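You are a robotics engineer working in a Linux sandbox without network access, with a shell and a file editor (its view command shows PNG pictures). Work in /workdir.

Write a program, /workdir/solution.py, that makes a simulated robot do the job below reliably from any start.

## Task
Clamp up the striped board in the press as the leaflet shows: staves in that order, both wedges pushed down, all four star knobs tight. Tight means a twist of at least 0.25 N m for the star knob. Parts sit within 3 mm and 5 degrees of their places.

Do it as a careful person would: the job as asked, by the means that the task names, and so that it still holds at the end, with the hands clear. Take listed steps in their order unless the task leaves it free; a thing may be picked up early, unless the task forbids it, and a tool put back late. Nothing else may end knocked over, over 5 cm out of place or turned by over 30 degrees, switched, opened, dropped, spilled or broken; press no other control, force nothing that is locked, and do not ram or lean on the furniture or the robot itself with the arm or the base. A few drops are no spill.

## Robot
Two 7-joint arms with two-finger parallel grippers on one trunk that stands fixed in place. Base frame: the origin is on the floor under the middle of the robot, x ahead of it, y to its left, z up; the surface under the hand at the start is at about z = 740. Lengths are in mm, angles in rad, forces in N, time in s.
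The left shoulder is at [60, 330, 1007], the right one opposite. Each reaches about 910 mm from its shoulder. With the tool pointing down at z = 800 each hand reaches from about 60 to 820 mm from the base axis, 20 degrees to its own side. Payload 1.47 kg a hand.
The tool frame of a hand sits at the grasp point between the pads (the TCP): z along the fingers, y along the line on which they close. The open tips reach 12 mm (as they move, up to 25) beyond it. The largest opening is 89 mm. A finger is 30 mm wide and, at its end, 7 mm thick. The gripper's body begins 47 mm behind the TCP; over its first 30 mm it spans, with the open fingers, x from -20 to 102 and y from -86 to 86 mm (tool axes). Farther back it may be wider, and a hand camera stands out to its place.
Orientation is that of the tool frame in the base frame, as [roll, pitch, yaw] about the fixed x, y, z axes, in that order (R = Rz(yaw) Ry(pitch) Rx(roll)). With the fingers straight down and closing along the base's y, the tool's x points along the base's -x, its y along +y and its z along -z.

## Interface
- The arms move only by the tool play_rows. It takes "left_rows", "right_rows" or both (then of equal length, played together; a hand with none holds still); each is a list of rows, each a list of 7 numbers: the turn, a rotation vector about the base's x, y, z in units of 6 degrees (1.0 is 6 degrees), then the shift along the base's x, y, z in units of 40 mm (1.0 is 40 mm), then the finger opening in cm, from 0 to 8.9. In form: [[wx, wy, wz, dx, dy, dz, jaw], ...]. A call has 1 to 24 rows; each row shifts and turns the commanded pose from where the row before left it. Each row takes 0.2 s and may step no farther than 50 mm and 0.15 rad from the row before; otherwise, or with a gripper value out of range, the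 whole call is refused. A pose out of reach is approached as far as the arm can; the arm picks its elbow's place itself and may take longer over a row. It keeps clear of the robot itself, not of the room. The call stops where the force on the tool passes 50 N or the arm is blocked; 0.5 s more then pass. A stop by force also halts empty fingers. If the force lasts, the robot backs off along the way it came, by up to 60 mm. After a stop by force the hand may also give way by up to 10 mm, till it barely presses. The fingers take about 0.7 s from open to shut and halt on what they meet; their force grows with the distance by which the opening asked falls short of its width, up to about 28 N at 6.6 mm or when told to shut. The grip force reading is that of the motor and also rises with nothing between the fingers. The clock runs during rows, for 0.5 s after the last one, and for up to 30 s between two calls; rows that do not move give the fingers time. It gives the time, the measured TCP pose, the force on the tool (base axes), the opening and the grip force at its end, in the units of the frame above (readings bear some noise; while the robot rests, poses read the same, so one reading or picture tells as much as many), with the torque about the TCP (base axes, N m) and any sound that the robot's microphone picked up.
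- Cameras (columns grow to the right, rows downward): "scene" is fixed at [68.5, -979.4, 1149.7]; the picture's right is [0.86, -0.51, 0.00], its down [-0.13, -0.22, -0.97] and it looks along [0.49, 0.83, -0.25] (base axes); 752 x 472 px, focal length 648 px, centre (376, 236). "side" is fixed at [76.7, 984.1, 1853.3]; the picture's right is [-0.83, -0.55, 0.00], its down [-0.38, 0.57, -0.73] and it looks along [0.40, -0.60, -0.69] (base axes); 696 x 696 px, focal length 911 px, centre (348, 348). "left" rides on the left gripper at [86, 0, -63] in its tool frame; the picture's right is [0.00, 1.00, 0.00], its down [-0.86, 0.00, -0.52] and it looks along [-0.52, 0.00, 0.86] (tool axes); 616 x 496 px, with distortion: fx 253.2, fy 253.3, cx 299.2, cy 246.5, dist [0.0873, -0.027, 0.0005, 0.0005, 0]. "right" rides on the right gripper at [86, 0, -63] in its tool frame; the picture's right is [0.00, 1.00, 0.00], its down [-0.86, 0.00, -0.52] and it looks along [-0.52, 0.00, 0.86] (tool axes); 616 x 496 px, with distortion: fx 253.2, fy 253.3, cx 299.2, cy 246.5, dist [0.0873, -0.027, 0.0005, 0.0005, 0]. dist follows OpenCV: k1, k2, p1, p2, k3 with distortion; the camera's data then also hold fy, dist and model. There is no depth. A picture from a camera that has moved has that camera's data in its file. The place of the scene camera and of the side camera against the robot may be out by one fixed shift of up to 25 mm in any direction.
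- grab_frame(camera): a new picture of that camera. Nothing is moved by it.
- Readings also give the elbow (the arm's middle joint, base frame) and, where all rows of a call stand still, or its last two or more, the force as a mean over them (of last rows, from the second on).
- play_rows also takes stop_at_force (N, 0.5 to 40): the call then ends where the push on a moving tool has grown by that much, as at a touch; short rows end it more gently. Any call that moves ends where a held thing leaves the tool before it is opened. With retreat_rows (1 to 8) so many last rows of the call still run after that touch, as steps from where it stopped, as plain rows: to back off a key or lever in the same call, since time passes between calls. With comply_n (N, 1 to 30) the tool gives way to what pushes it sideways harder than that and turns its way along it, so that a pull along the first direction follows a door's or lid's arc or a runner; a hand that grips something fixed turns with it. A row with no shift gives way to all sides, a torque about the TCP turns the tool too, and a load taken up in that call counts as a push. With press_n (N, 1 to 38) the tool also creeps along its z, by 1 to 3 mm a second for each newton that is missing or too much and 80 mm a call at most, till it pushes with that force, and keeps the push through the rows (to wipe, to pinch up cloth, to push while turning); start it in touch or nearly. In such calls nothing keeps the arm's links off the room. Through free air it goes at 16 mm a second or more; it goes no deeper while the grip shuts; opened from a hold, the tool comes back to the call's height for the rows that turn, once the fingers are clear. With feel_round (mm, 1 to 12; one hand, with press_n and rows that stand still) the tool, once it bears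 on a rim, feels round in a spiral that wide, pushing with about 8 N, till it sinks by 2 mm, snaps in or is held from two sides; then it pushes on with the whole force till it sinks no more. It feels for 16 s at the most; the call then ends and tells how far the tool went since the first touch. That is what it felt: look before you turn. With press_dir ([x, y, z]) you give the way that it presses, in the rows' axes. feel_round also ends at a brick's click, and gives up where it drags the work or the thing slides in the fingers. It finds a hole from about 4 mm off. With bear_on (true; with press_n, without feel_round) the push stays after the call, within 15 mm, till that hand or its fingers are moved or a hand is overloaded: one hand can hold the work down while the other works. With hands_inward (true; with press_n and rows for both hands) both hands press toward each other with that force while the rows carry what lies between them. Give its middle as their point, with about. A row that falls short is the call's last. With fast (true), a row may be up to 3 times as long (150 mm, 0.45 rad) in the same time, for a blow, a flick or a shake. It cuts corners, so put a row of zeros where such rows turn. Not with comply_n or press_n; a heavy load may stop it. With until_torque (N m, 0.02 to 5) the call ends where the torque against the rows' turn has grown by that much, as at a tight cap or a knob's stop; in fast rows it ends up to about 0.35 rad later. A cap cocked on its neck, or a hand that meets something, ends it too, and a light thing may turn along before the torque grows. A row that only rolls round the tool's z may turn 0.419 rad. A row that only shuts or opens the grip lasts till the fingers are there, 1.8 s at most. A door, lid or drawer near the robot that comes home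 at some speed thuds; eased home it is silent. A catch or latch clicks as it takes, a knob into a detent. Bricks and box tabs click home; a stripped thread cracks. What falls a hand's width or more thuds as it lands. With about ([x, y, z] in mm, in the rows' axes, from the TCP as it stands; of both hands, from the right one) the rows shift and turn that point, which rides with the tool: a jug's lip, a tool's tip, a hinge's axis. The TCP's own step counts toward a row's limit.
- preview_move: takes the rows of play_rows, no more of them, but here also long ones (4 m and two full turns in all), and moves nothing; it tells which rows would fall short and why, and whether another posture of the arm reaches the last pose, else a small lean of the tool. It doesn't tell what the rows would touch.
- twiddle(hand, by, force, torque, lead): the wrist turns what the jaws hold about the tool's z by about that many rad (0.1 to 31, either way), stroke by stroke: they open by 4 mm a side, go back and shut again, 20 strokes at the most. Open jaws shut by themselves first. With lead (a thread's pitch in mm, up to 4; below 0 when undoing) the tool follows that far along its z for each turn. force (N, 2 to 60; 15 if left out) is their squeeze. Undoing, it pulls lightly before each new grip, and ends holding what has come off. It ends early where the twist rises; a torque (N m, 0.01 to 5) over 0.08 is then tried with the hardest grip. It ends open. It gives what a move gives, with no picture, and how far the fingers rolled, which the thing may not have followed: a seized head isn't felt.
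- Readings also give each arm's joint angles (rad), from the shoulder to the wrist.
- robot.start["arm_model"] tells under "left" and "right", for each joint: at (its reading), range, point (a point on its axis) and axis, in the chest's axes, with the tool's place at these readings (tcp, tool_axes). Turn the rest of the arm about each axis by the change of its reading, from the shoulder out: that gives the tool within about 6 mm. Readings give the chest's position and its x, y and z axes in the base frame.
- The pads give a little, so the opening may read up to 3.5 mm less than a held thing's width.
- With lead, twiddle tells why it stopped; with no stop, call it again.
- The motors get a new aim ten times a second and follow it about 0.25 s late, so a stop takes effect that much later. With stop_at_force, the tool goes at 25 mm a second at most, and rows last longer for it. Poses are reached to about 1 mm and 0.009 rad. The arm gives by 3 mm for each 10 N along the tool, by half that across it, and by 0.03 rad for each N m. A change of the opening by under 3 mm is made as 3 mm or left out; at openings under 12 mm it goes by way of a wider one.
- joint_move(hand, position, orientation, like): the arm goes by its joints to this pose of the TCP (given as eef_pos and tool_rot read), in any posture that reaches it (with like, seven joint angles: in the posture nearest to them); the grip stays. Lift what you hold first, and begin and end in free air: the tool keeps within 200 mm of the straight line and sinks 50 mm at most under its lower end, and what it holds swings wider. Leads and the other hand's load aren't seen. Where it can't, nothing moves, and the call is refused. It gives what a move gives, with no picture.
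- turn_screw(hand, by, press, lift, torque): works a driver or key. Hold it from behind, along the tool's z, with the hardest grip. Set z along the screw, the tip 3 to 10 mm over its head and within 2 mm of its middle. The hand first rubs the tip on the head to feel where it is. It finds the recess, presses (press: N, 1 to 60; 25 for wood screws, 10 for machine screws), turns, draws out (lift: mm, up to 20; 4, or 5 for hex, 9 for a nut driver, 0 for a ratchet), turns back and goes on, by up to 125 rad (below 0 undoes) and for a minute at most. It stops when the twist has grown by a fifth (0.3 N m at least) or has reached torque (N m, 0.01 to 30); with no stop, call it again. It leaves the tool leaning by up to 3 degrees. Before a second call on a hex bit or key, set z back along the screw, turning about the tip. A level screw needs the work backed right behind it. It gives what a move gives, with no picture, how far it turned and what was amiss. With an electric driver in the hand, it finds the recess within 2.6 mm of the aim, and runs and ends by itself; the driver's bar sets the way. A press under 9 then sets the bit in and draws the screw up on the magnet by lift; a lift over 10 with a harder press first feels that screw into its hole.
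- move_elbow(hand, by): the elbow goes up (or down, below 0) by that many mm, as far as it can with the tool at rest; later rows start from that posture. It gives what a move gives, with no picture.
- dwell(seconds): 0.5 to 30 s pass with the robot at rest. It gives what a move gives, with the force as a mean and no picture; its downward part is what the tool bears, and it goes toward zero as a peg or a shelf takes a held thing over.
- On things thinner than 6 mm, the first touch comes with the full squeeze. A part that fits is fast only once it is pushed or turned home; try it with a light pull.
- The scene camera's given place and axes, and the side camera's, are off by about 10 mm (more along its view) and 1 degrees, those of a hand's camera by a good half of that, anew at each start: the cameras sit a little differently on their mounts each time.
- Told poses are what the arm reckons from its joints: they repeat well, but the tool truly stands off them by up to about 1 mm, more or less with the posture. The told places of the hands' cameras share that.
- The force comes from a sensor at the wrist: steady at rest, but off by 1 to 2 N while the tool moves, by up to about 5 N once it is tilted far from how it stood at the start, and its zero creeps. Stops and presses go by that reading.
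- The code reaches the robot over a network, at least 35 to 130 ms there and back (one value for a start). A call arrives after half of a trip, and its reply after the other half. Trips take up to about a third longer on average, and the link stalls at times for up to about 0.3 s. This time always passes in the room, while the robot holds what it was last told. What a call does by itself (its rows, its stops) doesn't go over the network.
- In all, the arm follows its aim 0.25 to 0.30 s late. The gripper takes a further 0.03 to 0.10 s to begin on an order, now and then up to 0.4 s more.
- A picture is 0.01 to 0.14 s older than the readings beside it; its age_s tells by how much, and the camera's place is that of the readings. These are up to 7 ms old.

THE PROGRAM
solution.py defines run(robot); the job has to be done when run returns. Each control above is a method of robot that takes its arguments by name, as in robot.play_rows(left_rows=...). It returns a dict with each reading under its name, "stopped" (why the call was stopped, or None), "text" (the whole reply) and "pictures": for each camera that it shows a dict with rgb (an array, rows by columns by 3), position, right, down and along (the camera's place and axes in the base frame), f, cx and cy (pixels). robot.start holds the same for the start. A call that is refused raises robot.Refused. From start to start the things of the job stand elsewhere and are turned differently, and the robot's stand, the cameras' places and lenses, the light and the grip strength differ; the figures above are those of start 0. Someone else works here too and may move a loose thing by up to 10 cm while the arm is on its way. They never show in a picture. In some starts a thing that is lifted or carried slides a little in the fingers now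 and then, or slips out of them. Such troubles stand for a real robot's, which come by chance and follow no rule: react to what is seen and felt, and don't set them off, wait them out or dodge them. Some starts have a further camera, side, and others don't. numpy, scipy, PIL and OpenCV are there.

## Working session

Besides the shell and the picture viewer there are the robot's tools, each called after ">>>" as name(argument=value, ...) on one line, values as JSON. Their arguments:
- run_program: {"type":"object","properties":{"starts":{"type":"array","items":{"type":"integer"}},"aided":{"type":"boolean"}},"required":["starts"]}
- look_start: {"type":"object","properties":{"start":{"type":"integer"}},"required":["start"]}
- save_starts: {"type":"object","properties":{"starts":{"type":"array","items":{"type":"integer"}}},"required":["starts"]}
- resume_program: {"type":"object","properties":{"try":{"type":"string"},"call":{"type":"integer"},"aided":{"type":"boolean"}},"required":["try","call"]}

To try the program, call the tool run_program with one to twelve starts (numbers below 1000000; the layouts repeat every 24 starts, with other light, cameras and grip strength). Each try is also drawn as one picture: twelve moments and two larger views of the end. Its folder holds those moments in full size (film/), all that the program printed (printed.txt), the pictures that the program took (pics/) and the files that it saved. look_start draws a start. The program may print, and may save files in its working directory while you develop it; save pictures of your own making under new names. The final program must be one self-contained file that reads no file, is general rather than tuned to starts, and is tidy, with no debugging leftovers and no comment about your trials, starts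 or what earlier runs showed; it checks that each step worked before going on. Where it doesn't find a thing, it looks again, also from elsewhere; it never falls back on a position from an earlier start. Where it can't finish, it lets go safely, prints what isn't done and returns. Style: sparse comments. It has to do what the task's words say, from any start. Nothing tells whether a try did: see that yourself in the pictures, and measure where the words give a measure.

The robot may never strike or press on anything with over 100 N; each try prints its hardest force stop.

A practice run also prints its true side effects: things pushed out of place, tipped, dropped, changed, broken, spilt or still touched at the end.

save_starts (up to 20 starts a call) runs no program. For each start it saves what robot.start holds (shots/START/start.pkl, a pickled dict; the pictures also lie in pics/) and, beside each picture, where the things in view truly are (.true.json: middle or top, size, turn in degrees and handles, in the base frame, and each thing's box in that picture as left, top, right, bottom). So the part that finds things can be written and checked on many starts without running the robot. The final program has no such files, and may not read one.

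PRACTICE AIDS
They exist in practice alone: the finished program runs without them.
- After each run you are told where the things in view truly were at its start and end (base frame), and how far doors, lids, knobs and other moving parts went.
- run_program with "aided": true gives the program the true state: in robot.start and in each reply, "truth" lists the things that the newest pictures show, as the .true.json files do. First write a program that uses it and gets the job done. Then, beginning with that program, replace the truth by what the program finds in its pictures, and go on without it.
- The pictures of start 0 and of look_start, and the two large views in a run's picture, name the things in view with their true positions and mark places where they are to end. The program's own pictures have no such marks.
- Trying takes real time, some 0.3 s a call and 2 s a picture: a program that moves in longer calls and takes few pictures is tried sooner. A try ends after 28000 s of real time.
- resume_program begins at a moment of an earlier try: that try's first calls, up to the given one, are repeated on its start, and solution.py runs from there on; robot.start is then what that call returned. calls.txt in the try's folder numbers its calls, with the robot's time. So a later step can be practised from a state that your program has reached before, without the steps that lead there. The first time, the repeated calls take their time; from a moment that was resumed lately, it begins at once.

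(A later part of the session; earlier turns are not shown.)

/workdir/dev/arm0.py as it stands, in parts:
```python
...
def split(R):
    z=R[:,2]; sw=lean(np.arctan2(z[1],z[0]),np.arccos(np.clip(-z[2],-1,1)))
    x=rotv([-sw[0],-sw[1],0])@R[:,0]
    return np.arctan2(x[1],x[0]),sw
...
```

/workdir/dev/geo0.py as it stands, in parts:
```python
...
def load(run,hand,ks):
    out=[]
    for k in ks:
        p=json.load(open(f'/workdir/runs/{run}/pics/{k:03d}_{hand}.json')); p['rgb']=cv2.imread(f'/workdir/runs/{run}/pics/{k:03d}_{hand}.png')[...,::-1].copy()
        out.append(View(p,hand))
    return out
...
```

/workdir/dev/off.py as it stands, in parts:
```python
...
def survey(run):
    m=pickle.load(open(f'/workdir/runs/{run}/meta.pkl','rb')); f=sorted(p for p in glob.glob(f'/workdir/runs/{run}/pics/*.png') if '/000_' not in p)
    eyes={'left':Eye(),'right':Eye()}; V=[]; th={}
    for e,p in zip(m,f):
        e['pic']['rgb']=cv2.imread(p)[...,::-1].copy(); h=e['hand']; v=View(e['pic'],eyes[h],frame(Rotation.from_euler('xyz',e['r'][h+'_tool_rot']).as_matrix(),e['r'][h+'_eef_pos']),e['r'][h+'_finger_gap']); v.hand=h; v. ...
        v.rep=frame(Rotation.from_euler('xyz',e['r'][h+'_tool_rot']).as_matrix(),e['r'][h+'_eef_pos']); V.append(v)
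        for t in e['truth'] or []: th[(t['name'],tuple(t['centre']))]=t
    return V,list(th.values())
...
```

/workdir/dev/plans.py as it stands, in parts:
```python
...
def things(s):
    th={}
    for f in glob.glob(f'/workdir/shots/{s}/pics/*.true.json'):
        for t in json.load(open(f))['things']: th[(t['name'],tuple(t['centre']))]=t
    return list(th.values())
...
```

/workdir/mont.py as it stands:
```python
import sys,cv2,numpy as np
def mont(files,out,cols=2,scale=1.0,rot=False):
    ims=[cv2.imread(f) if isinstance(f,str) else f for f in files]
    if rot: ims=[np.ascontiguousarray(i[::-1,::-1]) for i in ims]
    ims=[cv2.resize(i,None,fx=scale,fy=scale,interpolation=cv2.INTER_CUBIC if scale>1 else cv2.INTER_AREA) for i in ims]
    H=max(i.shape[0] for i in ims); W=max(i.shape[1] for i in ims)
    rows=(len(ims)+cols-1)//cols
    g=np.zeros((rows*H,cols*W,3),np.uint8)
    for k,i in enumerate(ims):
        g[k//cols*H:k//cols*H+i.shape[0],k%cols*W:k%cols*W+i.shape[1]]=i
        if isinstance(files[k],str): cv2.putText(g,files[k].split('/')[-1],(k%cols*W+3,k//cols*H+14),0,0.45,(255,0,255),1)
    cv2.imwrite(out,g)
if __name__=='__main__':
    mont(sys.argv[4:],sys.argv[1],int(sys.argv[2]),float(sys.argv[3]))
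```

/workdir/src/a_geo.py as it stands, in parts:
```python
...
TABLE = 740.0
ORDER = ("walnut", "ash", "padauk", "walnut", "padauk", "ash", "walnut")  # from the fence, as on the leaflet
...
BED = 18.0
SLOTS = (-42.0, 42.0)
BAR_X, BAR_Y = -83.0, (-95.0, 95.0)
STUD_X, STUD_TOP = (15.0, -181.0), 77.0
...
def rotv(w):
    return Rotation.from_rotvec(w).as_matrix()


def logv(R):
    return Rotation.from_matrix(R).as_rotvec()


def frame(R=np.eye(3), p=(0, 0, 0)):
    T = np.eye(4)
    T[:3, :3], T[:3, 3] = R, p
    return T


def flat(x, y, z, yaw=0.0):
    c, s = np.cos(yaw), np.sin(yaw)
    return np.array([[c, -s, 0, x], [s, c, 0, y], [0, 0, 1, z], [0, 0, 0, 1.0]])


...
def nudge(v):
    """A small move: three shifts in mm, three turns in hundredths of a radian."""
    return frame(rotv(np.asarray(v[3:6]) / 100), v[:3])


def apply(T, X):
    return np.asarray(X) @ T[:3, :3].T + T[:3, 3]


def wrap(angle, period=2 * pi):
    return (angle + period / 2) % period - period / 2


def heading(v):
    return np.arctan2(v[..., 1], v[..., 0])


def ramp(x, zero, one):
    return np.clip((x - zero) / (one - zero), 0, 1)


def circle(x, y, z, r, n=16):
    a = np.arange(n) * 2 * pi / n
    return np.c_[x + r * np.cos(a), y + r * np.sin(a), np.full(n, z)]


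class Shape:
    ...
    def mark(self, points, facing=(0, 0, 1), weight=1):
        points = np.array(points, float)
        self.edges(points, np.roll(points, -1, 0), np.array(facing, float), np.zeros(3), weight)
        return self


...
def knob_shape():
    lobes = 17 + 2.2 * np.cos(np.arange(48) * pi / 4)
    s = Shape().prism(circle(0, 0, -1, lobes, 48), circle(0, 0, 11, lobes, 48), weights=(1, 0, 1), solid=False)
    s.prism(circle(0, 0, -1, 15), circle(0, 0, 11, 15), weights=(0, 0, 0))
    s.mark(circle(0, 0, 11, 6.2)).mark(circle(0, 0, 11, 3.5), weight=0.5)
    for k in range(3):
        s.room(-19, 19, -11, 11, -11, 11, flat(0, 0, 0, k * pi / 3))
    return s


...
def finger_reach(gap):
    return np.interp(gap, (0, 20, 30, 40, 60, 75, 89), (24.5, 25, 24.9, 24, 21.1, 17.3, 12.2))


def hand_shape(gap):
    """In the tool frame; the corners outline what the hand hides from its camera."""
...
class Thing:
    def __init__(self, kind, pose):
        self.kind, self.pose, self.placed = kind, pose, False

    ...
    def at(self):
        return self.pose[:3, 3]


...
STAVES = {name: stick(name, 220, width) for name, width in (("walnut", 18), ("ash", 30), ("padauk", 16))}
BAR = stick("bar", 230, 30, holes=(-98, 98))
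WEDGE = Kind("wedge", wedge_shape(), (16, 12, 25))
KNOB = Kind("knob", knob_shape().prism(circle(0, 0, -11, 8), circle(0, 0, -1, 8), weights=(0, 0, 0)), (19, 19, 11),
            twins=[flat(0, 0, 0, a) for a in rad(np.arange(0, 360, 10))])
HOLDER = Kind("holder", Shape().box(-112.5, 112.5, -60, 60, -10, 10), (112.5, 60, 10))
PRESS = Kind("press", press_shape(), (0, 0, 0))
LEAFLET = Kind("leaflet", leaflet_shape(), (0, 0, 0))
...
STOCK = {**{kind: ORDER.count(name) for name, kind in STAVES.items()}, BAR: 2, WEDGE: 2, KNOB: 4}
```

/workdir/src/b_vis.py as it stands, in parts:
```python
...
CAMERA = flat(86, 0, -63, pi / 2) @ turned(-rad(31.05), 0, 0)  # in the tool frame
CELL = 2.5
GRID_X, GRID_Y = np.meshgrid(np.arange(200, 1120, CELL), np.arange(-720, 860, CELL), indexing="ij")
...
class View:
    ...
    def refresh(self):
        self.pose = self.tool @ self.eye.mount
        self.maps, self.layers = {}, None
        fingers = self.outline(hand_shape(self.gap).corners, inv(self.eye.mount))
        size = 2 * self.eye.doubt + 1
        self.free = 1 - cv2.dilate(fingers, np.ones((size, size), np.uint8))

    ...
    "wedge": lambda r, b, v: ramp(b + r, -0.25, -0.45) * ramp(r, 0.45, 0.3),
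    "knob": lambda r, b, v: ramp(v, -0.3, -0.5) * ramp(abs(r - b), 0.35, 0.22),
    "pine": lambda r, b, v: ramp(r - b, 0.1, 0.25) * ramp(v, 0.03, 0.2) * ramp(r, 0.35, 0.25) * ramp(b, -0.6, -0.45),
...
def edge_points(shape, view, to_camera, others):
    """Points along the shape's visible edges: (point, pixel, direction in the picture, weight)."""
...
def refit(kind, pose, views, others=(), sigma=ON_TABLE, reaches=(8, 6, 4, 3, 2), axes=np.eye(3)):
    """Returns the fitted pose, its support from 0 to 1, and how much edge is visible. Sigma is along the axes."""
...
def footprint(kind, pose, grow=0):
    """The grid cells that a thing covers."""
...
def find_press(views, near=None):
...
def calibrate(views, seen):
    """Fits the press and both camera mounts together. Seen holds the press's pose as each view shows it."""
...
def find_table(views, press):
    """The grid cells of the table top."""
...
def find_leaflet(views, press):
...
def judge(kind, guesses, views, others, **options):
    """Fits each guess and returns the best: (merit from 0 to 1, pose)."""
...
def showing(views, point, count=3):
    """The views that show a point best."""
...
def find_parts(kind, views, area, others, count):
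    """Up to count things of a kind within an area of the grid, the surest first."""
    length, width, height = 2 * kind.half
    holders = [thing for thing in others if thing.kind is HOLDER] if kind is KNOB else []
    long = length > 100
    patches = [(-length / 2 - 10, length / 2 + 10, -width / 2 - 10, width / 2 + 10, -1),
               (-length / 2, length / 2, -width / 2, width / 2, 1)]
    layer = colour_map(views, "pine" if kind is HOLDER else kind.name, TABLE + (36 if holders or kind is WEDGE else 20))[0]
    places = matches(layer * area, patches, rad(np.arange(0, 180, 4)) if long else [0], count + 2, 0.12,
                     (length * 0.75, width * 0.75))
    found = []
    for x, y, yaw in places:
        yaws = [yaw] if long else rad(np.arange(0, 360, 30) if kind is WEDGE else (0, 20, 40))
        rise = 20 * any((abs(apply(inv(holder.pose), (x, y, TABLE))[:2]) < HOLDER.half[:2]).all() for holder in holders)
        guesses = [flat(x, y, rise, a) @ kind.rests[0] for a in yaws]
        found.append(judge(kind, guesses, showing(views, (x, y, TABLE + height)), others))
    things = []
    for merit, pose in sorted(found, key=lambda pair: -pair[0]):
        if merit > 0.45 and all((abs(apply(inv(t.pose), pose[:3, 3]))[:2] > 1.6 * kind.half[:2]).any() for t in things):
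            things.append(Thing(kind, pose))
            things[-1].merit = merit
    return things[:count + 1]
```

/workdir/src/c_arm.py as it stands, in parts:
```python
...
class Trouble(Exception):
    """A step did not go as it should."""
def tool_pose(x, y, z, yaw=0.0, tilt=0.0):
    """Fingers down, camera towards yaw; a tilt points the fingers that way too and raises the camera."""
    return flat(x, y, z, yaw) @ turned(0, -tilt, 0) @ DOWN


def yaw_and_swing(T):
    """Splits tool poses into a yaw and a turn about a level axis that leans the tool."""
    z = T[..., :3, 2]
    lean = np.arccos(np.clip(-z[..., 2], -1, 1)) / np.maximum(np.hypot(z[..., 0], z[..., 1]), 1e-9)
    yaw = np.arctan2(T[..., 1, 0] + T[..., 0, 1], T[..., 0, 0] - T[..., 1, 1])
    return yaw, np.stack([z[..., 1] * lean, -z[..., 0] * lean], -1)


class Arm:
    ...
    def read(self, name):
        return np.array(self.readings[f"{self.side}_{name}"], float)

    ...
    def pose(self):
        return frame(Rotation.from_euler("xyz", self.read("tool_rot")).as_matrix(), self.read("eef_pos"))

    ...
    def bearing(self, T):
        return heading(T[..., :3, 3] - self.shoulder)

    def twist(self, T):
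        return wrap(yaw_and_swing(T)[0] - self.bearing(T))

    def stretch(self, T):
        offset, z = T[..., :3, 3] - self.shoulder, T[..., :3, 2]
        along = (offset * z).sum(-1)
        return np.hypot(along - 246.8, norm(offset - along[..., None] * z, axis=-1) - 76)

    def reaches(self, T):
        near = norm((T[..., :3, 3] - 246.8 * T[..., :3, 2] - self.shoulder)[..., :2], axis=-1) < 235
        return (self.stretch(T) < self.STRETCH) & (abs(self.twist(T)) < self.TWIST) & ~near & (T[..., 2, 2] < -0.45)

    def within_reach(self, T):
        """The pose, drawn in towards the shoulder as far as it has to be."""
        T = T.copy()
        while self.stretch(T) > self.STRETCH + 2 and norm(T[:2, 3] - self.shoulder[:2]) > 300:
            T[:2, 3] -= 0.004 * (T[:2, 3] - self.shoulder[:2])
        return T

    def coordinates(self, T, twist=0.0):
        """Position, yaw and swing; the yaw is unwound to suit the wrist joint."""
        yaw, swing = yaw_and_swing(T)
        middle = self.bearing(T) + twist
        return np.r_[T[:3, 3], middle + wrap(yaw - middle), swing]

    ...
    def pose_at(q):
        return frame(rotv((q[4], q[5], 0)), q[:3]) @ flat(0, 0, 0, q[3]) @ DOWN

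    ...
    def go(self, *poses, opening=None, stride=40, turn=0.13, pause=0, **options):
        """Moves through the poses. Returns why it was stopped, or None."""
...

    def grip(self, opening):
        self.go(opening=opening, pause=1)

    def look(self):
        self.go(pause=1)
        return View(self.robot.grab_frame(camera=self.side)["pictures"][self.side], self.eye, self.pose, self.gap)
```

View /workdir/tmp/m.png

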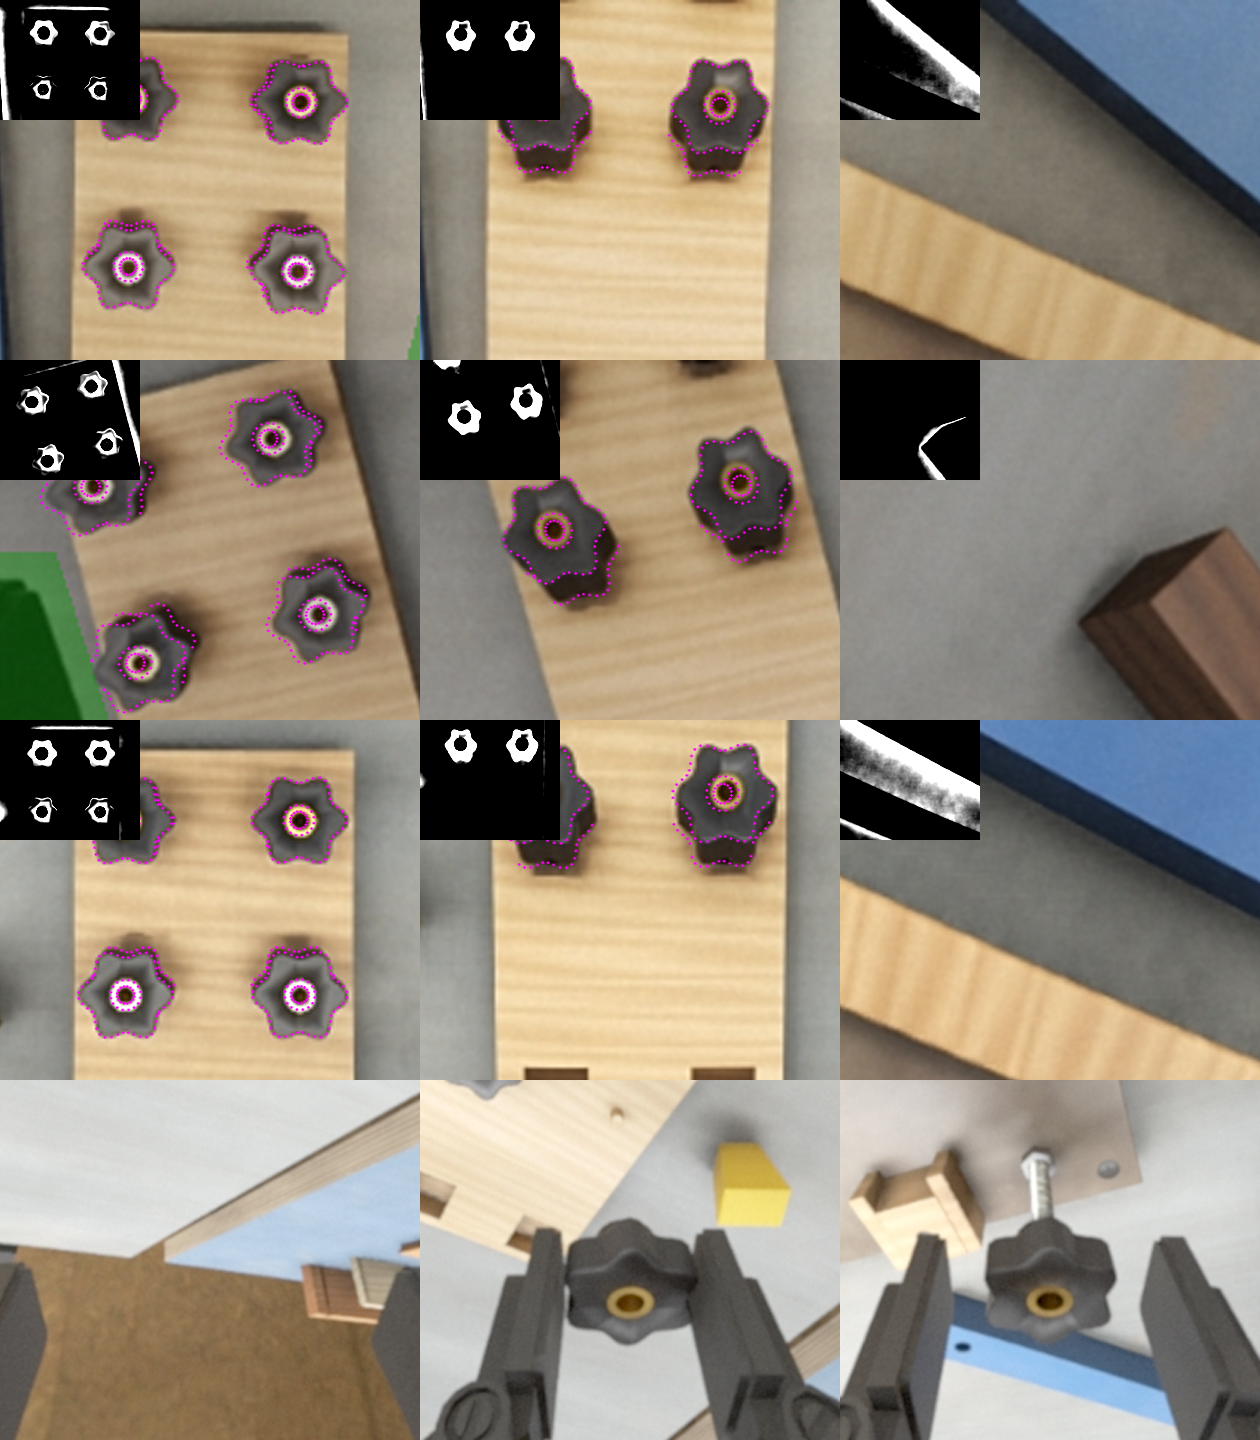

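```bash
cd /workdir; cat > solution.py <<'EOF'
import sys, pickle; sys.path.insert(0,'/workdir/src')
from c_arm import *
np.set_printoptions(precision=2,suppress=True,linewidth=200)
def run(robot):
    S=dict(robot.start); R=Arm(robot,'right',S); f=open('log.txt','w')
    T=tool_pose(660,0,900,0,0); R.go(T)
    def err(): return np.r_[R.pose[:3,3]-T[:3,3],1000*logv(R.pose[:3,:3]@T[:3,:3].T)]
    for k in range(4): R.go(pause=1); print('null',err(),file=f)
    for ax,st in ((0,.4),(1,.4),(2,.4),(5,.2)):
        for k in [1,2,3,4,5,6,7,8,7,6,5,4,3,2,1,0]:
            v=np.zeros(6); v[ax]=k*st; R.go(frame(rotv(v[3:]/100)@T[:3,:3],T[:3,3]+v[:3])); print(ax,round(k*st*(10 if ax>2 else 1),1),err(),file=f)
    for k in range(4):
        R.go(flat(0,0,20)@T,stride=10); R.go(T,stride=5); print('updown',err(),file=f)
    r=robot.preview_move(right_rows=[[0,0,0,5,0,0,8]]); print({k:v for k,v in r.items() if k!='pictures'},file=f)
    f.close()
EOF
```

```text
(no output)
```

>>> run_program(starts=[30], aided=true)

```text
start 30: the program ran to its end; ended at 79 s after 79 calls; force stops 0; side effects: none; picture: runs/009_start30/film.png
truly, at the start (base frame, mm): walnut stave middle [720.0, 389.0, 751.0], turned -75.0 degrees; ash stave middle [809.0, 313.0, 751.0], turned -95.0 degrees; padauk stave middle [534.0, 381.0, 751.0], turned -100.0 degrees; walnut stave middle [658.0, 350.0, 751.0], turned -90.0 degrees; padauk stave middle [374.0, 154.0, 751.0], turned -150.0 degrees; ash stave middle [612.0, 367.0, 751.0], turned -91.0 degrees; walnut stave middle [446.0, -200.0, 751.0], turned 158.0 degrees; yellow wedge middle [841.0, -238.0, 765.0], turned 56.0 degrees; blue clamping bar middle [690.0, -168.0, 751.0], turned -105.0 degrees; yellow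 wedge middle [404.0, -331.0, 765.0], turned 16.0 degrees; blue clamping bar middle [357.0, 44.0, 751.0], turned -87.0 degrees; star knob middle [739.0, -328.0, 771.0], turned -83.0 degrees; star knob middle [747.0, -397.0, 771.0], turned -83.0 degrees; star knob middle [809.0, -319.0, 771.0], turned -83.0 degrees; star knob middle [817.0, -389.0, 771.0], turned -83.0 degrees; cell cover middle [440.0, -860.0, 751.0], turned -90.0 degrees
truly, at the end (base frame, mm): walnut stave middle [720.0, 389.0, 751.0], turned -75.0 degrees; ash stave middle [809.0, 313.0, 751.0], turned -95.0 degrees; padauk stave middle [534.0, 381.0, 751.0], turned -100.0 degrees; walnut stave middle [658.0, 350.0, 751.0], turned -90.0 degrees; padauk stave middle [374.0, 154.0, 751.0], turned -150.0 degrees; ash stave middle [612.0, 367.0, 751.0], turned -91.0 degrees; walnut stave middle [446.0, -200.0, 751.0], turned 158.0 degrees; yellow wedge middle [841.0, -238.0, 765.0], turned 56.0 degrees; blue clamping bar middle [690.0, -168.0, 751.0], turned -105.0 degrees; yellow wedge middle [404.0, -331.0, 765.0], turned 16.0 degrees; blue clamping bar middle [357.0, 44.0, 751.0], turned -87.0 degrees; star knob middle [739.0, -328.0, 771.0], turned -83.0 degrees; star knob middle [747.0, -397.0, 771.0], turned -83.0 degrees; star knob middle [809.0, -319.0, 771.0], turned -83.0 degrees; star knob middle [817.0, -389.0, 771.0], turned -83.0 degrees; press leaflet middle [960.0, 9.0, 873.0], turned -91.0 degrees
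```

```bash
cd /workdir; cat runs/009_start30/log.txt
```

```text
null [ 0.1   0.8  -0.7  -0.59  2.    0.  ]
null [ 0.1   0.8  -0.8  -0.59  2.    0.  ]
null [ 0.1   0.8  -0.8  -0.59  2.    0.  ]
null [ 0.1   0.8  -0.8  -0.59  2.    0.  ]
0 0.4 [ 0.1   0.8  -0.8  -0.59  2.    0.  ]
0 0.8 [ 1.    1.7  -0.6  -0.59  0.    0.  ]
0 1.2 [ 0.9   1.6  -0.8  -0.59  2.    0.  ]
0 1.6 [ 1.4   0.4  -0.9  -0.59  0.    0.  ]
0 2.0 [ 2.3   1.1  -0.9  -0.59  2.    0.  ]
0 2.4 [ 2.3   1.1  -0.7  -0.59  0.    0.  ]
0 2.8 [ 2.3   1.1  -0.7  -0.59  0.    0.  ]
0 3.2 [ 3.2   1.6  -1.2  -0.59  2.    0.  ]
0 2.8 [ 3.2   1.5  -0.9  -0.59  0.    0.  ]
0 2.4 [ 2.5   1.1  -0.3  -0.59  0.    0.  ]
0 2.0 [ 2.4   1.1  -0.8  -0.59  2.    0.  ]
0 1.6 [ 2.4   1.1  -0.7  -0.59  0.    0.  ]
0 1.2 [ 1.1   1.3  -0.3  -0.59  0.    0.  ]
0 0.8 [ 1.1   1.3  -0.6  -0.59  2.    0.  ]
0 0.4 [ 0.1   0.8  -0.8  -0.59  2.    0.  ]
0 0.0 [ 0.1   1.   -0.5  -0.59  0.    0.  ]
1 0.4 [ 0.1   0.9  -0.6  -0.59  2.    0.  ]
1 0.8 [-0.2   2.2  -0.4  -0.59  0.    0.  ]
1 1.2 [-0.2   2.1  -0.4  -0.59  2.    0.  ]
1 1.6 [ 0.7   2.3  -0.5  -0.59  0.    0.  ]
1 2.0 [ 0.1   3.4  -0.5  -0.59  0.    0.  ]
1 2.4 [ 0.1   3.3  -0.5  -0.59  0.    0.  ]
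1 2.8 [-0.6   4.1  -0.5  -0.59  0.    0.  ]
1 3.2 [-0.5   4.   -0.5  -0.59  0.    0.  ]
1 2.8 [-0.5   4.   -0.5  -0.59  0.    0.  ]
1 2.4 [ 0.3   3.3  -0.6  -0.59  2.    0.  ]
1 2.0 [ 0.2   3.4  -0.5  -0.59  0.    0.  ]
1 1.6 [ 0.2   3.4  -0.5  -0.59  0.    0.  ]
1 1.2 [ 0.6   2.4  -0.4  -0.59  2.    0.  ]
1 0.8 [ 0.5   2.5  -0.4  -0.59  0.    0.  ]
1 0.4 [-0.6   1.8  -0.8  -0.59  2.    0.  ]
1 0.0 [ 0.    0.7  -0.3  -0.59  2.    0.  ]
2 0.4 [-0.1   0.9  -0.3  -0.59  0.    0.  ]
2 0.8 [-0.1   1.2   0.5  -0.59  2.    0.  ]
2 1.2 [-0.1   1.1   0.5  -0.59  0.    0.  ]
2 1.6 [-0.1   1.1   0.5  -0.59  2.    0.  ]
2 2.0 [-0.1   1.    1.4  -0.59  0.    0.  ]
2 2.4 [-0.1   0.9   1.3  -0.59  2.    0.  ]
2 2.8 [ 0.1   1.    2.5  -0.59  0.    0.  ]
2 3.2 [ 0.1   0.9   2.4  -0.59  0.    0.  ]
2 2.8 [ 0.1   0.9   2.4  -0.59  0.    0.  ]
2 2.4 [ 0.1   0.9   2.4  -0.59  0.    0.  ]
2 2.0 [-0.2   1.1   1.3  -0.59  2.    0.  ]
2 1.6 [-0.1   1.1   1.5  -0.59  0.    0.  ]
2 1.2 [-0.1   0.9   0.3  -0.59  2.    0.  ]
2 0.8 [-0.1   0.9   0.4  -0.59  2.    0.  ]
2 0.4 [-0.1   1.    0.3  -0.59  2.    0.  ]
2 0.0 [ 0.    1.   -0.6  -0.59  2.    0.  ]
5 2.0 [ 0.    1.   -0.5  -0.59  2.    0.  ]
5 4.0 [ 0.    1.   -0.5  -0.59  2.    0.  ]
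5 6.0 [ 0.    1.   -0.5  -0.59  2.    0.  ]
5 8.0 [ 0.    1.   -0.5  -0.42  2.    9.  ]
5 10.0 [ 0.    1.   -0.6  -0.42  2.    9.  ]
5 12.0 [ 0.    1.   -0.6  -0.42  2.    9.  ]
5 14.0 [ 0.    1.   -0.6  -0.42  2.    9.  ]
5 16.0 [ 0.    1.   -0.5   0.59  0.01 18.  ]
5 14.0 [ 0.    1.   -0.6   0.57  2.01 18.  ]
5 12.0 [ 0.    1.1  -0.6   0.59  1.    9.  ]
5 10.0 [ 0.    1.   -0.5   0.59  1.    9.  ]
5 8.0 [ 0.    1.   -0.6   0.59  1.    9.  ]
5 6.0 [ 0.    1.   -0.6   0.59  1.    9.  ]
5 4.0 [ 0.    1.1  -0.6  -0.41  2.    0.  ]
5 2.0 [ 0.    1.1  -0.5  -0.41  2.    0.  ]
5 0.0 [ 0.    1.   -0.6  -0.41  2.    0.  ]
updown [ 0.    1.3  -0.8  -1.59  2.    0.  ]
updown [ 0.    1.3  -1.1  -0.41  2.    0.  ]
updown [ 0.5   0.8  -0.6  -1.59  2.    0.  ]
updown [ 0.    1.4  -0.2  -1.59  2.    0.  ]
{'stopped': None, 'text': 'right hand would fall short: row 1 (row 1: the arm is stretched; short by 172.0 mm and 0.0 rad; no clear posture reaches the last pose from here)', 'right hand would fall short': 'row 1 (row 1: the arm is stretched; short by 172.0 mm and 0.0 rad; no clear posture reaches the last pose from here)', 'truth': [{'name': 'walnut stave', 'centre': [720.0, 389.0, 751.0], 'size': [220.0, 18.0, 22.0], 'yaw': -75.0, 'tilt': 0, 'foot_top_z': [740.0, 762.0]}, {'name': 'ash stave', 'centre': [809.0, 313.0, 751.0], 'size': [220.0, 30.0, 22.0], 'yaw': -95.0, 'tilt': 0, 'foot_top_z': [740.0, 762.0]}, {'name': 'padauk stave', 'centre': [534.0, 381.0, 751.0], 'size': [220.0, 16.0, 22.0], 'yaw': -100.0, 'tilt': 0, 'foot_top_z': [740.0, 762.0]}, {'name': 'walnut stave', 'centre': [658.0, 350.0, 751.0], 'size': [220.0, 18.0, 22.0], 'yaw': -90.0, 'tilt': 0, 'foot_top_z': [740.0, 762.0]}, {'name': 'padauk stave', 'centre': [374.0, 154.0, 751.0], 'size': [220.0, 16.0, 22.0], 'yaw':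 -150.0, 'tilt': 0, 'foot_top_z': [740.0, 762.0]}, {'name': 'ash stave', 'centre': [612.0, 367.0, 751.0], 'size': [220.0, 30.0, 22.0], 'yaw': -91.0, 'tilt': 0, 'foot_top_z': [740.0, 762.0]}, {'name': 'walnut stave', 'centre': [446.0, -200.0, 751.0], 'size': [220.0, 18.0, 22.0], 'yaw': 158.0, 'tilt': 0, 'foot_top_z': [740.0, 762.0]}, {'name': 'yellow wedge', 'centre': [841.0, -238.0, 765.0], 'size': [24.0, 32.0, 50.0], 'yaw': 56.0, 'tilt': 0, 'foot_top_z': [740.0, 790.0]}, {'name': 'blue clamping bar', 'centre': [690.0, -168.0, 751.0], 'size': [30.0, 230.0, 22.0], 'yaw': -105.0, 'tilt': 0, 'foot_top_z': [740.0, 762.0]}, {'name': 'yellow wedge', 'centre': [404.0, -331.0, 765.0], 'size': [24.0, 32.0, 50.0], 'yaw': 16.0, 'tilt': 0, 'foot_top_z': [740.0, 790.0]}, {'name': 'blue clamping bar', 'centre': [357.0, 44.0, 751.0], 'size': [30.0, 230.0, 22.0], 'yaw': -87.0, 'tilt': 0, 'foot_top_z': [740.0, 762.0]}, {'name': 'star knob', 'centre': [739.0, -328.0, 771.0], 'size': [38.0, 38.0, 22.0], 'yaw': -83.0, 'tilt': 0, 'foot_top_z': [760.0, 782.0]}, {'name': 'star knob', 'centre': [747.0, -397.0, 771.0], 'size': [38.0, 38.0, 22.0], 'yaw': -83.0, 'tilt': 0, 'foot_top_z': [760.0, 782.0]}, {'name': 'star knob', 'centre': [809.0, -319.0, 771.0], 'size': [38.0, 38.0, 22.0], 'yaw': -83.0, 'tilt': 0, 'foot_top_z': [760.0, 782.0]}, {'name': 'star knob', 'centre': [817.0, -389.0, 771.0], 'size': [38.0, 38.0, 22.0], 'yaw': -83.0, 'tilt': 0, 'foot_top_z': [760.0, 782.0]}, {'name': 'press leaflet', 'centre': [960.0, 9.0, 873.0], 'size': [420.0, 193.0, 265.0], 'yaw': -91.0, 'tilt': 0, 'foot_top_z': [740.0, 1005.0]}]}
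```

```bash
cd /workdir/src; python - <<'EOF'
s=open('b_vis.py').read()
s=s.replace('"knob": lambda r, b, v: ramp(v, -0.3, -0.5) * ramp(abs(r - b), 0.35, 0.22),','"knob": lambda r, b, v: ramp(v, -0.05, -0.35) * ramp(abs(r - b), 0.3, 0.18),')
s=s.replace("            things[-1].merit = merit\n    return things[:count + 1]","            note('found', kind.name, merit, pose)\n    return things[:count]")
open('b_vis.py','w').write(s)
s=open('a_geo.py').read()
s=s.replace("s.mark(circle(0, 0, 11, 6.2)).mark(circle(0, 0, 11, 3.5), weight=0.5)","s.mark(circle(0, 0, 11, 6.2), weight=3).mark(circle(0, 0, 11, 3.5), weight=1)")
s=s.replace("self.kind, self.pose, self.placed = kind, pose, False","self.kind, self.pose, self.loose = kind, pose, kind not in (PRESS, LEAFLET)")
open('a_geo.py','w').write(s)
s=open('c_arm.py').read()
s=s.replace('''    def grip(self, opening):''','''    def settle(self, T):
        """Goes to a pose and corrects for where the arm really stands. Returns the correction."""
        error = np.zeros(6)
        for gain in (0.8, 0.6, 0.5, 0):
            if self.go(self.corrected(T, error), stride=12):
                raise Trouble("the hand was stopped on its way")
            miss = np.r_[T[:3, 3] - self.pose[:3, 3], 100 * logv(T[:3, :3] @ self.pose[:3, :3].T)]
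            if norm(miss[:2]) < 0.55 and abs(miss[2]) < 0.9 and abs(miss[5]) < 0.5:
                break
            error += gain * miss
        note("settle", miss, error)
        return error

    @staticmethod
    def corrected(T, error):
        return frame(rotv(error[3:] / 100) @ T[:3, :3], T[:3, 3] + error[:3])

    def rise(self, height, **options):
        return self.go(self.within_reach(flat(0, 0, height) @ self.pose_at(self.aim)), stride=18, **options)

    def grip(self, opening):''')
open('c_arm.py','w').write(s)
EOF
cat > d_plan.py <<'EOF'
from c_arm import *
# ---------------------------------------------------------------- planning

def clearance(poses, shape, things):
    """For each pose of the shape, its least distance from the things and the table, up to 20 mm."""
    boxes = np.asarray(poses)[:, None] @ shape.box_poses
    turns, centres, halves = boxes[..., :3, :3], boxes[..., :3, 3], shape.box_halves
    least = np.minimum((centres[..., 2] - (abs(turns[..., 2, :]) * halves).sum(-1)).min(1) - TABLE, 20)
    for thing in things:
        for box, half in zip(thing.pose @ thing.kind.shape.box_poses, thing.kind.shape.box_halves):
            offset = (centres - box[:3, 3]) @ box[:3, :3]
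            extent = (abs(box[:3, :3].T @ turns) @ halves[..., None])[..., 0]
            n, m = np.nonzero((abs(offset) - half - extent).max(-1) < 20)
            if len(n):
                own = np.swapaxes(box[:3, :3].T @ turns[n, m], 1, 2)
                crossed = np.cross(own[:, :, None], np.eye(3)).reshape(-1, 9, 3)
                crossed /= norm(crossed, axis=2, keepdims=True) + 1e-6
                axes = np.concatenate([np.broadcast_to(np.eye(3), own.shape), own, crossed], 1)
                gaps = (abs(axes @ offset[n, m][..., None]) - abs(axes @ np.swapaxes(own, 1, 2)) @ halves[m][..., None])[..., 0]
                np.minimum.at(least, n, (gaps - abs(axes) @ half).max(1))
    return least


TILTS = rad(np.array([0, 4, 8, 12, 16, 20, 25, 30, 35, 40, 45, 50, 55]))
PAD_X, PAD_BACK = (a.ravel() for a in np.meshgrid(np.linspace(-15, 15, 16), np.linspace(0, 40, 21)))


def grasp(kind, up, closing, tilt, depth, offset=0.0):
    """A tool pose in the thing's frame, with the pads' lowest corner at a depth under the thing's top."""
    ahead = np.cross(up, closing)
    z = np.sin(tilt) * ahead - np.cos(tilt) * up
    pad_z = finger_reach(grip_width(kind, closing)) - PAD_BACK
    low, forward = pad_z * np.cos(tilt) - PAD_X * np.sin(tilt), pad_z * np.sin(tilt) + PAD_X * np.cos(tilt)
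    under = low - low.max() + depth
    middle = forward[(under >= 0) & (under <= 12)].mean()
    origin = up * (abs(up) @ kind.half - depth + low.max()) + ahead * (offset - middle)
    return frame(np.array([np.cross(closing, z), closing, z]).T, origin)


def grip_width(kind, closing):
    return 38.0 if kind is KNOB else 2 * abs(closing) @ kind.half


def grasps(kind, pose, square=True):
    """Grasps of a thing as it lies: (tool poses in its frame, widths, costs). Unless square, a wedge is taken any way."""
    axis = np.argmax(abs(pose[2, :3]))
    up = np.eye(3)[axis] * np.sign(pose[2, axis])
    if kind is KNOB or (kind is WEDGE and not square):
        closings = circle(0, 0, 0, 1, 36)
    else:
        closings = [sign * np.eye(3)[1 if axis != 1 else 2] for sign in (-1, 1)]
    long = kind.half[0] > 50
    depths = {10: 1.5, 14: 0.5, 18: 0} if long else {18: 0} if kind is KNOB else {22: 0}
    poses, widths, costs = [], [], []
    for closing in closings:
        for tilt in TILTS:
            for depth, depth_cost in depths.items():
                for offset in (-70, -50, -25, 0, 8, 16, 24, 40, 60) if long else (0,):
                    G = grasp(kind, up, closing, tilt, depth + 4 * np.sin(tilt) * long * (depth < 18), offset)
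                    cost = 7 * tilt + depth_cost + 0.05 * abs(offset)
                    if long:
                        end = apply(inv(G @ CAMERA), np.cross(up, closing) * kind.half[0] + up * 11)
                        cost += 5 * ramp(-end[1] / max(end[2], 1), 0.72, 0.9)
                    if kind is WEDGE:
                        cost += 3 * abs(closing[0] * closing[1])
                    poses.append(G), widths.append(grip_width(kind, closing)), costs.append(cost)
    return np.array(poses), np.array(widths), np.array(costs)


def strain(arm, tools):
    """The cost of working at these tool poses, for being near the arm's limits."""
    cost = 0.12 * np.maximum(arm.stretch(tools) - 615, 0) + 3 * np.maximum(abs(arm.twist(tools)) - 2, 0)
    return np.where(arm.reaches(tools), cost, np.inf)


def crowding(tools, opening, things):
    room = clearance(tools, hand_shape(opening), things)
    return np.where(room > 1.2, 2 * np.maximum(3.5 - room, 0), np.inf)


class Picks:
    """The ways in which an arm can take hold of a thing, each with the opening to come down with."""

    def __init__(self, arm, thing, others, square=True):
        self.arm, self.thing, self.others = arm, thing, others
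        poses, widths, costs = grasps(thing.kind, thing.pose, square)
        costs = costs + strain(arm, thing.pose @ poses)
        ok = np.isfinite(costs)
        poses, widths, costs = poses[ok], widths[ok], costs[ok]
        extra, openings = np.full(len(costs), np.inf), np.zeros(len(costs))
        for width in set(np.ceil(widths / 2) * 2):
            for play, play_cost in ((20, 0), (12, 0.7), (7, 2.5)):
                i = np.flatnonzero((np.ceil(widths / 2) * 2 == width) & (extra > play_cost))
                if len(i):
                    cost = crowding(thing.pose @ poses[i], width + play, others) + play_cost
                    better = cost < extra[i]
                    extra[i[better]], openings[i[better]] = cost[better], width + play
        ok = np.isfinite(extra)
        self.poses, self.widths, self.openings, self.costs = poses[ok], widths[ok], openings[ok], (costs + extra)[ok]

    def plan(self, goals):
        """The cheapest pick that also sets the thing on one of the goals, which are (pose, cost), or None."""
        best = best_put(self.arm, self.thing.kind, self.poses, self.widths, self.costs, goals, self.others)
        if best:
            cost, i, goal = best
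            return Plan(self.arm, self.thing, cost, self.poses[i], self.widths[i], self.openings[i], goals)


def best_put(arm, kind, holds, widths, costs, goals, others):
    """Of the holds (tool poses in the thing's frame) and the goals, the best pair: (cost, hold's index, thing's pose)."""
    if not len(holds):
        return None
    poses = np.array([pose @ twin for pose, _ in goals for twin in kind.twins])
    tools = poses[:, None] @ holds
    total = np.repeat([cost for _, cost in goals], len(kind.twins))[:, None] + costs + strain(arm, tools)
    if kind is KNOB:
        total -= 0.3 * arm.twist(tools)
    order = np.argsort(total, axis=None)[:min(np.isfinite(total).sum(), 2400)]
    best = None
    for start in range(0, len(order), 150):
        g, i = np.unravel_index(order[start:start + 150], total.shape)
        if best and best[0] <= total[g[0], i[0]]:
            break
        cost = total[g, i] + crowding(tools[g, i], widths[i].max() + 3, others)
        k = cost.argmin()
        if cost[k] < (best[0] if best else np.inf):
            best = cost[k], i[k], poses[g[k]]
    return best


class Plan:
    def __init__(self, arm, thing, cost, hold, width, opening, goals):
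        self.arm, self.thing, self.cost, self.hold, self.width, self.opening, self.goals = arm, thing, cost, hold, width, opening, goals
        self.final = True

    @property
    def tool(self):
        return self.thing.pose @ self.hold
EOF
cat > e_job.py <<'EOF'
from d_plan import *
# ---------------------------------------------------------------- the job

def difference(A, B):
    """How far apart two poses are: (mm, rad)."""
    return norm(A[:3, 3] - B[:3, 3]), norm(logv(A[:3, :3] @ B[:3, :3].T))


def raised(T, height):
    return flat(0, 0, height) @ T


class Job:
    def __init__(self, robot):
        self.readings = dict(robot.start)
        self.left, self.right = self.arms = [Arm(robot, side, self.readings) for side in ("left", "right")]
        self.things, self.press, self.table = [], None, None
        self.active, self.held, self.hold, self.width = None, None, None, 0.0
        self.packed = 0.0  # width of the staves that lie against the fence

    def others(self, *things):
        return [thing for thing in self.things if thing not in things and thing is not self.held]

    def spare(self, kind):
        return [thing for thing in self.things if thing.kind is kind and thing.loose]

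    # ------------------------------------------------------------ moving

    def use(self, arm):
        if self.active not in (None, arm):
            self.park(self.active)
        self.active = arm

    def park(self, arm):
        self.travel(arm, tool_pose(340, arm.shoulder[1] + 230 * arm.sign, TABLE + 240), 89)

    def travel(self, arm, goal, opening=None):
        """Goes up, across and down to the goal, as low as is clear."""
        self.use(arm) if arm is not self.active and self.active is None else None
        start, others = arm.pose_at(arm.aim), self.others()
        hands = [hand_shape(gap) for gap in {arm.gap, arm.gap if opening is None else opening}]
        lowest = max(start[2, 3], goal[2, 3])
        for z, draw_in in [(z, d) for z in np.arange(lowest, max(lowest, TABLE + 270) + 1, 14) for d in (0, 0.15, 0.3)]:
            a, b = (arm.within_reach(raised(T, z - T[2, 3])) for T in (start, goal))
            inner = [frame(T[:3, :3], T[:3, 3] + draw_in * (arm.shoulder - T[:3, 3]) * (1, 1, 0)) for T in (a, b)]
            via = [a, *inner, b] if draw_in else [a, b]
            path = np.array([arm.pose_at(q) for q in arm.steps(arm.coordinates(a), via[1:], 15, 0.1)])
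            room = min(clearance(path, hand, others).min() for hand in hands)
            if self.held:
                room = min(room, clearance(path @ inv(self.hold), self.held.kind.shape, others).min())
            if room > 12:
                break
        else:
            raise Trouble("no clear way for the hand")
        note("travel", arm.side, z, draw_in, goal)
        if z - start[2, 3] > 5 and start[2, 3] < TABLE + 130:
            self.move(arm, via.pop(0), stride=30)
        self.move(arm, *via, goal, opening=opening)
        if difference(arm.pose, goal)[0] > 8:
            raise Trouble("the hand fell short")

    def move(self, arm, *poses, **options):
        stopped = arm.go(*poses, **options)
        self.check_hold(arm)
        if stopped:
            raise Trouble(f"the hand was stopped: {stopped}")

    def check_hold(self, arm):
        if self.held:
            self.held.pose = arm.pose @ inv(self.hold)
            if arm.gap < self.width - 5:
                name, self.things = self.held.kind.name, self.others()
                self.held = None
                raise Trouble(f"the {name} slipped out")

    # ------------------------------------------------------------ looking

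    def look_from(self, arm, x, y, height, yaw=0, tilt=30):
        self.use(arm)
        self.travel(arm, arm.within_reach(tool_pose(x, y, TABLE + height, rad(yaw), rad(tilt))), 89)
        return arm.look()

    def overview(self, arm):
        stands = [(400, 420, 15), (720, 440, 30), (590, 130, 30)] if arm is self.left else [(400, -350, 15), (720, -330, 30), (450, 0, 20)]
        return [self.look_from(arm, x, y, 250, 0, tilt) for x, y, tilt in stands]

    def survey(self):
        """Finds the press, calibrates both hand cameras on it and finds the parts."""
        views, close, seen = [], [], []
        for arm in self.arms:
            own = self.overview(arm)
            press = find_press(own)
            for x, y in ((620, 250), (620, -150), (480, 100)):
                if press is None:
                    own.append(self.look_from(arm, x, y, 270))
                    press = find_press(own)
            if press is None:
                raise Trouble("the press was not found")
            x, y, _ = apply(press, (-120, 0, 0))
            for yaw in (-80, 80):
                own.append(self.look_from(arm, x, y + 15 * (arm.sign - 1), 160, yaw, 15))
            for view in own[2:]:
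                pose = find_press([view], press)
                if pose is not None:
                    close.append(view), seen.append(pose)
            views += own
        if min(sum(view.eye is arm.eye for view in close) for arm in self.arms) < 2:
            raise Trouble("the press was not seen well enough")
        pose, support = calibrate(close, seen)
        note("press", pose, support, *[inv(CAMERA) @ arm.eye.mount for arm in self.arms])
        for view in views:
            view.refresh()
        self.press = Thing(PRESS, pose)
        self.things, self.table = [self.press], find_table(views, pose)
        leaflet = find_leaflet(views, pose)
        if leaflet is not None:
            self.things.append(Thing(LEAFLET, leaflet))
        self.find_missing(views)

    def open_area(self, kind):
        """Where on the grid a thing of this kind may lie."""
        area = self.table.copy()
        for thing in self.things:
            if thing.kind is not HOLDER or kind is not KNOB:
                area &= ~footprint(thing.kind, thing.pose)
        return area

    def find_missing(self, views):
        for kind, count in {HOLDER: 1, **STOCK}.items():
            count -= sum(thing.kind is kind for thing in self.things)
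            if count:
                self.things += find_parts(kind, views, self.open_area(kind), self.others(), count)

    def update(self, view, near):
        """Measures the loose things near a point anew, and looks for those that are no longer where they were."""
        gone = []
        for thing in self.others():
            if thing.loose and norm((thing.at - near)[:2]) < 90 + thing.kind.half[0] and showing([view], thing.at):
                guesses = [thing.pose] + [thing.pose @ flat(0, 0, 0, pi)] * (thing.kind is WEDGE)
                merit, pose = judge(thing.kind, guesses, [view], self.others(thing))
                note("update", thing.kind.name, merit, pose, pose[:3, 3] - thing.at)
                if merit > 0.5:
                    thing.pose = pose
                else:
                    gone.append(thing)
        if gone:
            self.things = self.others(*gone)
            self.find_missing([view])
        note("view", view, self)

    def search(self, kind):
        """Looks over the whole table until a spare thing of the kind is known."""
        views = []
        for arm in sorted(self.arms, key=lambda arm: arm is not self.active):
            views += self.overview(arm)
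            self.find_missing(views)
            if self.spare(kind):
                return
        raise Trouble(f"no {kind.name} was found")

    # ------------------------------------------------------------ choosing

    def spots(self, thing):
        """Free places on the table to set a thing down, the handiest first."""
        free = self.table.copy()
        for other in self.others(thing):
            free &= ~footprint(other.kind, other.pose)
        room = cv2.distanceTransform(free.astype(np.uint8), cv2.DIST_L2, 5) * CELL
        half, spots = thing.kind.half, []
        along = np.linspace(-1, 1, 9) * max(half[0] - half[1], 0)
        for x in range(340, 700, 30):
            for y in range(-420, 540, 30):
                for yaw in rad(np.arange(0, 1 if thing.kind is KNOB else 360 if thing.kind is WEDGE else 180, 30)):
                    i = ((x + along * np.cos(yaw) - GRID_X[0, 0]) / CELL).astype(int)
                    j = ((y + along * np.sin(yaw) - GRID_Y[0, 0]) / CELL).astype(int)
                    margin = room[i, j].min() - half[1]
                    if margin > 20:
                        cost = np.hypot(x - 450, y - self.press.at[1] / 2) / 100 + max(55 - margin, 0) / 8
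                        spots.append((flat(x, y, 0, yaw) @ thing.kind.rests[0], cost + abs(wrap(yaw)) * (thing.kind is WEDGE)))
        return sorted(spots, key=lambda spot: spot[1])

    def direct(self, thing, goals, others):
        plans = [Picks(arm, thing, others).plan(goals) for arm in self.arms]
        for plan in filter(None, plans):
            plan.cost += 0.8 * (plan.arm is not self.active)
        return min(filter(None, plans), key=lambda plan: plan.cost, default=None)

    def by_way_of_table(self, thing, goals):
        """A plan that sets the thing down where it can be taken straight to its goal."""
        others = self.others(thing)
        for square in (True, False)[:1 + (thing.kind is WEDGE)]:
            picks = [p for p in (Picks(arm, thing, others, square) for arm in self.arms) if len(p.costs)]
            plans = []
            for spot in self.spots(thing)[:80] if picks else ():
                plan = min(filter(None, (p.plan([spot]) for p in picks)), key=lambda plan: plan.cost, default=None)
                onward = plan and self.direct(Thing(thing.kind, spot[0]), goals, others)
                if onward:
                    plan.cost, plan.final = plan.cost + onward.cost + 6, False
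                    plans.append(plan)
                    if len(plans) == 4:
                        break
            if plans:
                return min(plans, key=lambda plan: plan.cost)

    def choose(self, things, goals):
        def preference(plan):
            return plan.cost - plan.thing.at[0] / 120

        plans = [plan for plan in (self.direct(thing, goals, self.others(thing)) for thing in things) if plan]
        if min([plan.cost for plan in plans], default=np.inf) > 13:
            plans += [plan for plan in (self.by_way_of_table(thing, goals) for thing in things) if plan]
        return min(plans, key=preference, default=None)

    # ------------------------------------------------------------ handling

    def stand_off(self, arm, tool):
        """Where the camera has a good look at what the tool is about to touch."""
        return arm.within_reach(raised(tool, 62) @ flat(0, 0, -35))

    def take(self, kind, goals):
        """Picks up a thing of the kind so that it can be set on one of the goals. Returns the arm."""
        for _ in range(12):
            if not self.spare(kind):
                self.search(kind)
            plan = self.choose(self.spare(kind), goals)
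            if plan is None:
                self.drag(min(self.spare(kind), key=lambda thing: thing.at[0]))
                continue
            arm, thing = plan.arm, plan.thing
            note("plan", arm.side, kind.name, plan.final, plan.cost, thing.pose, plan.tool, plan.opening, plan.goals[0][0])
            self.use(arm)
            self.travel(arm, self.stand_off(arm, plan.tool), 89)
            before = thing.pose
            self.update(arm.look(), thing.at)
            shift, turn = difference(before, thing.pose)
            if thing not in self.things or shift > 8 or (turn > 0.3 and kind is not KNOB):
                continue
            tool = plan.tool if kind is not KNOB else frame(p=thing.at - before[:3, 3]) @ before @ plan.hold
            if clearance([tool], hand_shape(plan.opening), self.others(thing))[0] < 0.8 or arm.stretch(tool) > arm.STRETCH + 3:
                continue
            self.pick(plan, tool)
            if plan.final:
                return arm
            self.set_down(arm, plan.goals)
        raise Trouble(f"no {kind.name} could be picked up")

    def pick(self, plan, tool):
        arm, thing = plan.arm, plan.thing
        arm.go(arm.within_reach(raised(tool, 50)), opening=plan.opening)
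        error = arm.settle(raised(tool, 34))
        if arm.go(arm.corrected(tool, error), stride=5, stop_at_force=7):
            arm.rise(60)
            raise Trouble(f"the fingers met something on the way to the {thing.kind.name}")
        arm.grip(0)
        note("gap", arm.gap, plan.width)
        if not plan.width - 4 < arm.gap < plan.width + 2.5 + 6 * (thing.kind is WEDGE and not plan.final) and not (thing.kind is WEDGE and not plan.final and arm.gap > 20):
            arm.grip(max(plan.opening, arm.gap + 6))
            arm.rise(60)
            raise Trouble(f"the fingers did not close on the {thing.kind.name}")
        slip = inv(tool) @ arm.pose
        slip = nudge((slip[0, 3], 0, slip[2, 3], 0, 100 * logv(slip[:3, :3])[1], 0))
        self.held, self.hold, self.width = thing, inv(thing.pose) @ tool @ slip, arm.gap
        self.move(arm, arm.within_reach(raised(arm.pose_at(arm.aim), 30)), stride=10)

    def measure_hold(self, view):
        """Sees how the held thing sits in the fingers."""
        kind, axes = self.held.kind, view.tool[:3, :3]
        pose = view.tool @ inv(self.hold)
        sigma = (4, 0.5, 4, 0.5, 8, 0.5)
        guesses = [pose @ flat(0, 0, 0, yaw) for yaw in rad(np.array((0, 15, 30, 45)))] if kind is KNOB else [pose]
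        merit, fitted = judge(kind, guesses, [view], [], sigma=sigma, axes=axes, reaches=(14, 10, 7, 5, 3, 2))
        note("hold", merit, inv(view.tool) @ fitted @ inv(pose) @ view.tool, axes.T @ (fitted - pose)[:3, 3])
        if merit > 0.4:
            self.held.pose, self.hold = fitted, inv(fitted) @ view.tool

    def line_up(self, arm, goals, height):
        """Holds the thing a little above a goal and measures it against the press. Returns its pose at the goal."""
        for _ in range(4):
            best = best_put(arm, self.held.kind, self.hold[None], np.array([self.width]), np.zeros(1), goals, self.others())
            if best is None:
                raise Trouble(f"the {self.held.kind.name} cannot be set in its place as it is held")
            goal = best[2]
            hover = arm.within_reach(raised(goal @ self.hold, height))
            self.travel(arm, hover)
            view = arm.look()
            before = self.hold
            self.measure_hold(view)
            press, support, amount = refit(PRESS, self.press.pose, [view], self.others(self.press) + [self.held],
                                           sigma=(1, 1, 0, 0, 0, 0.4), reaches=(6, 4, 3, 2))
            note("local press", support, amount, inv(self.press.pose) @ press)
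            note("view", view, self)
            if self.held.kind is KNOB:
                goal = goal @ flat(0, 0, 0, heading((before @ inv(self.hold))[:3, 0]))
            shift, turn = difference(raised(goal @ self.hold, height), hover)
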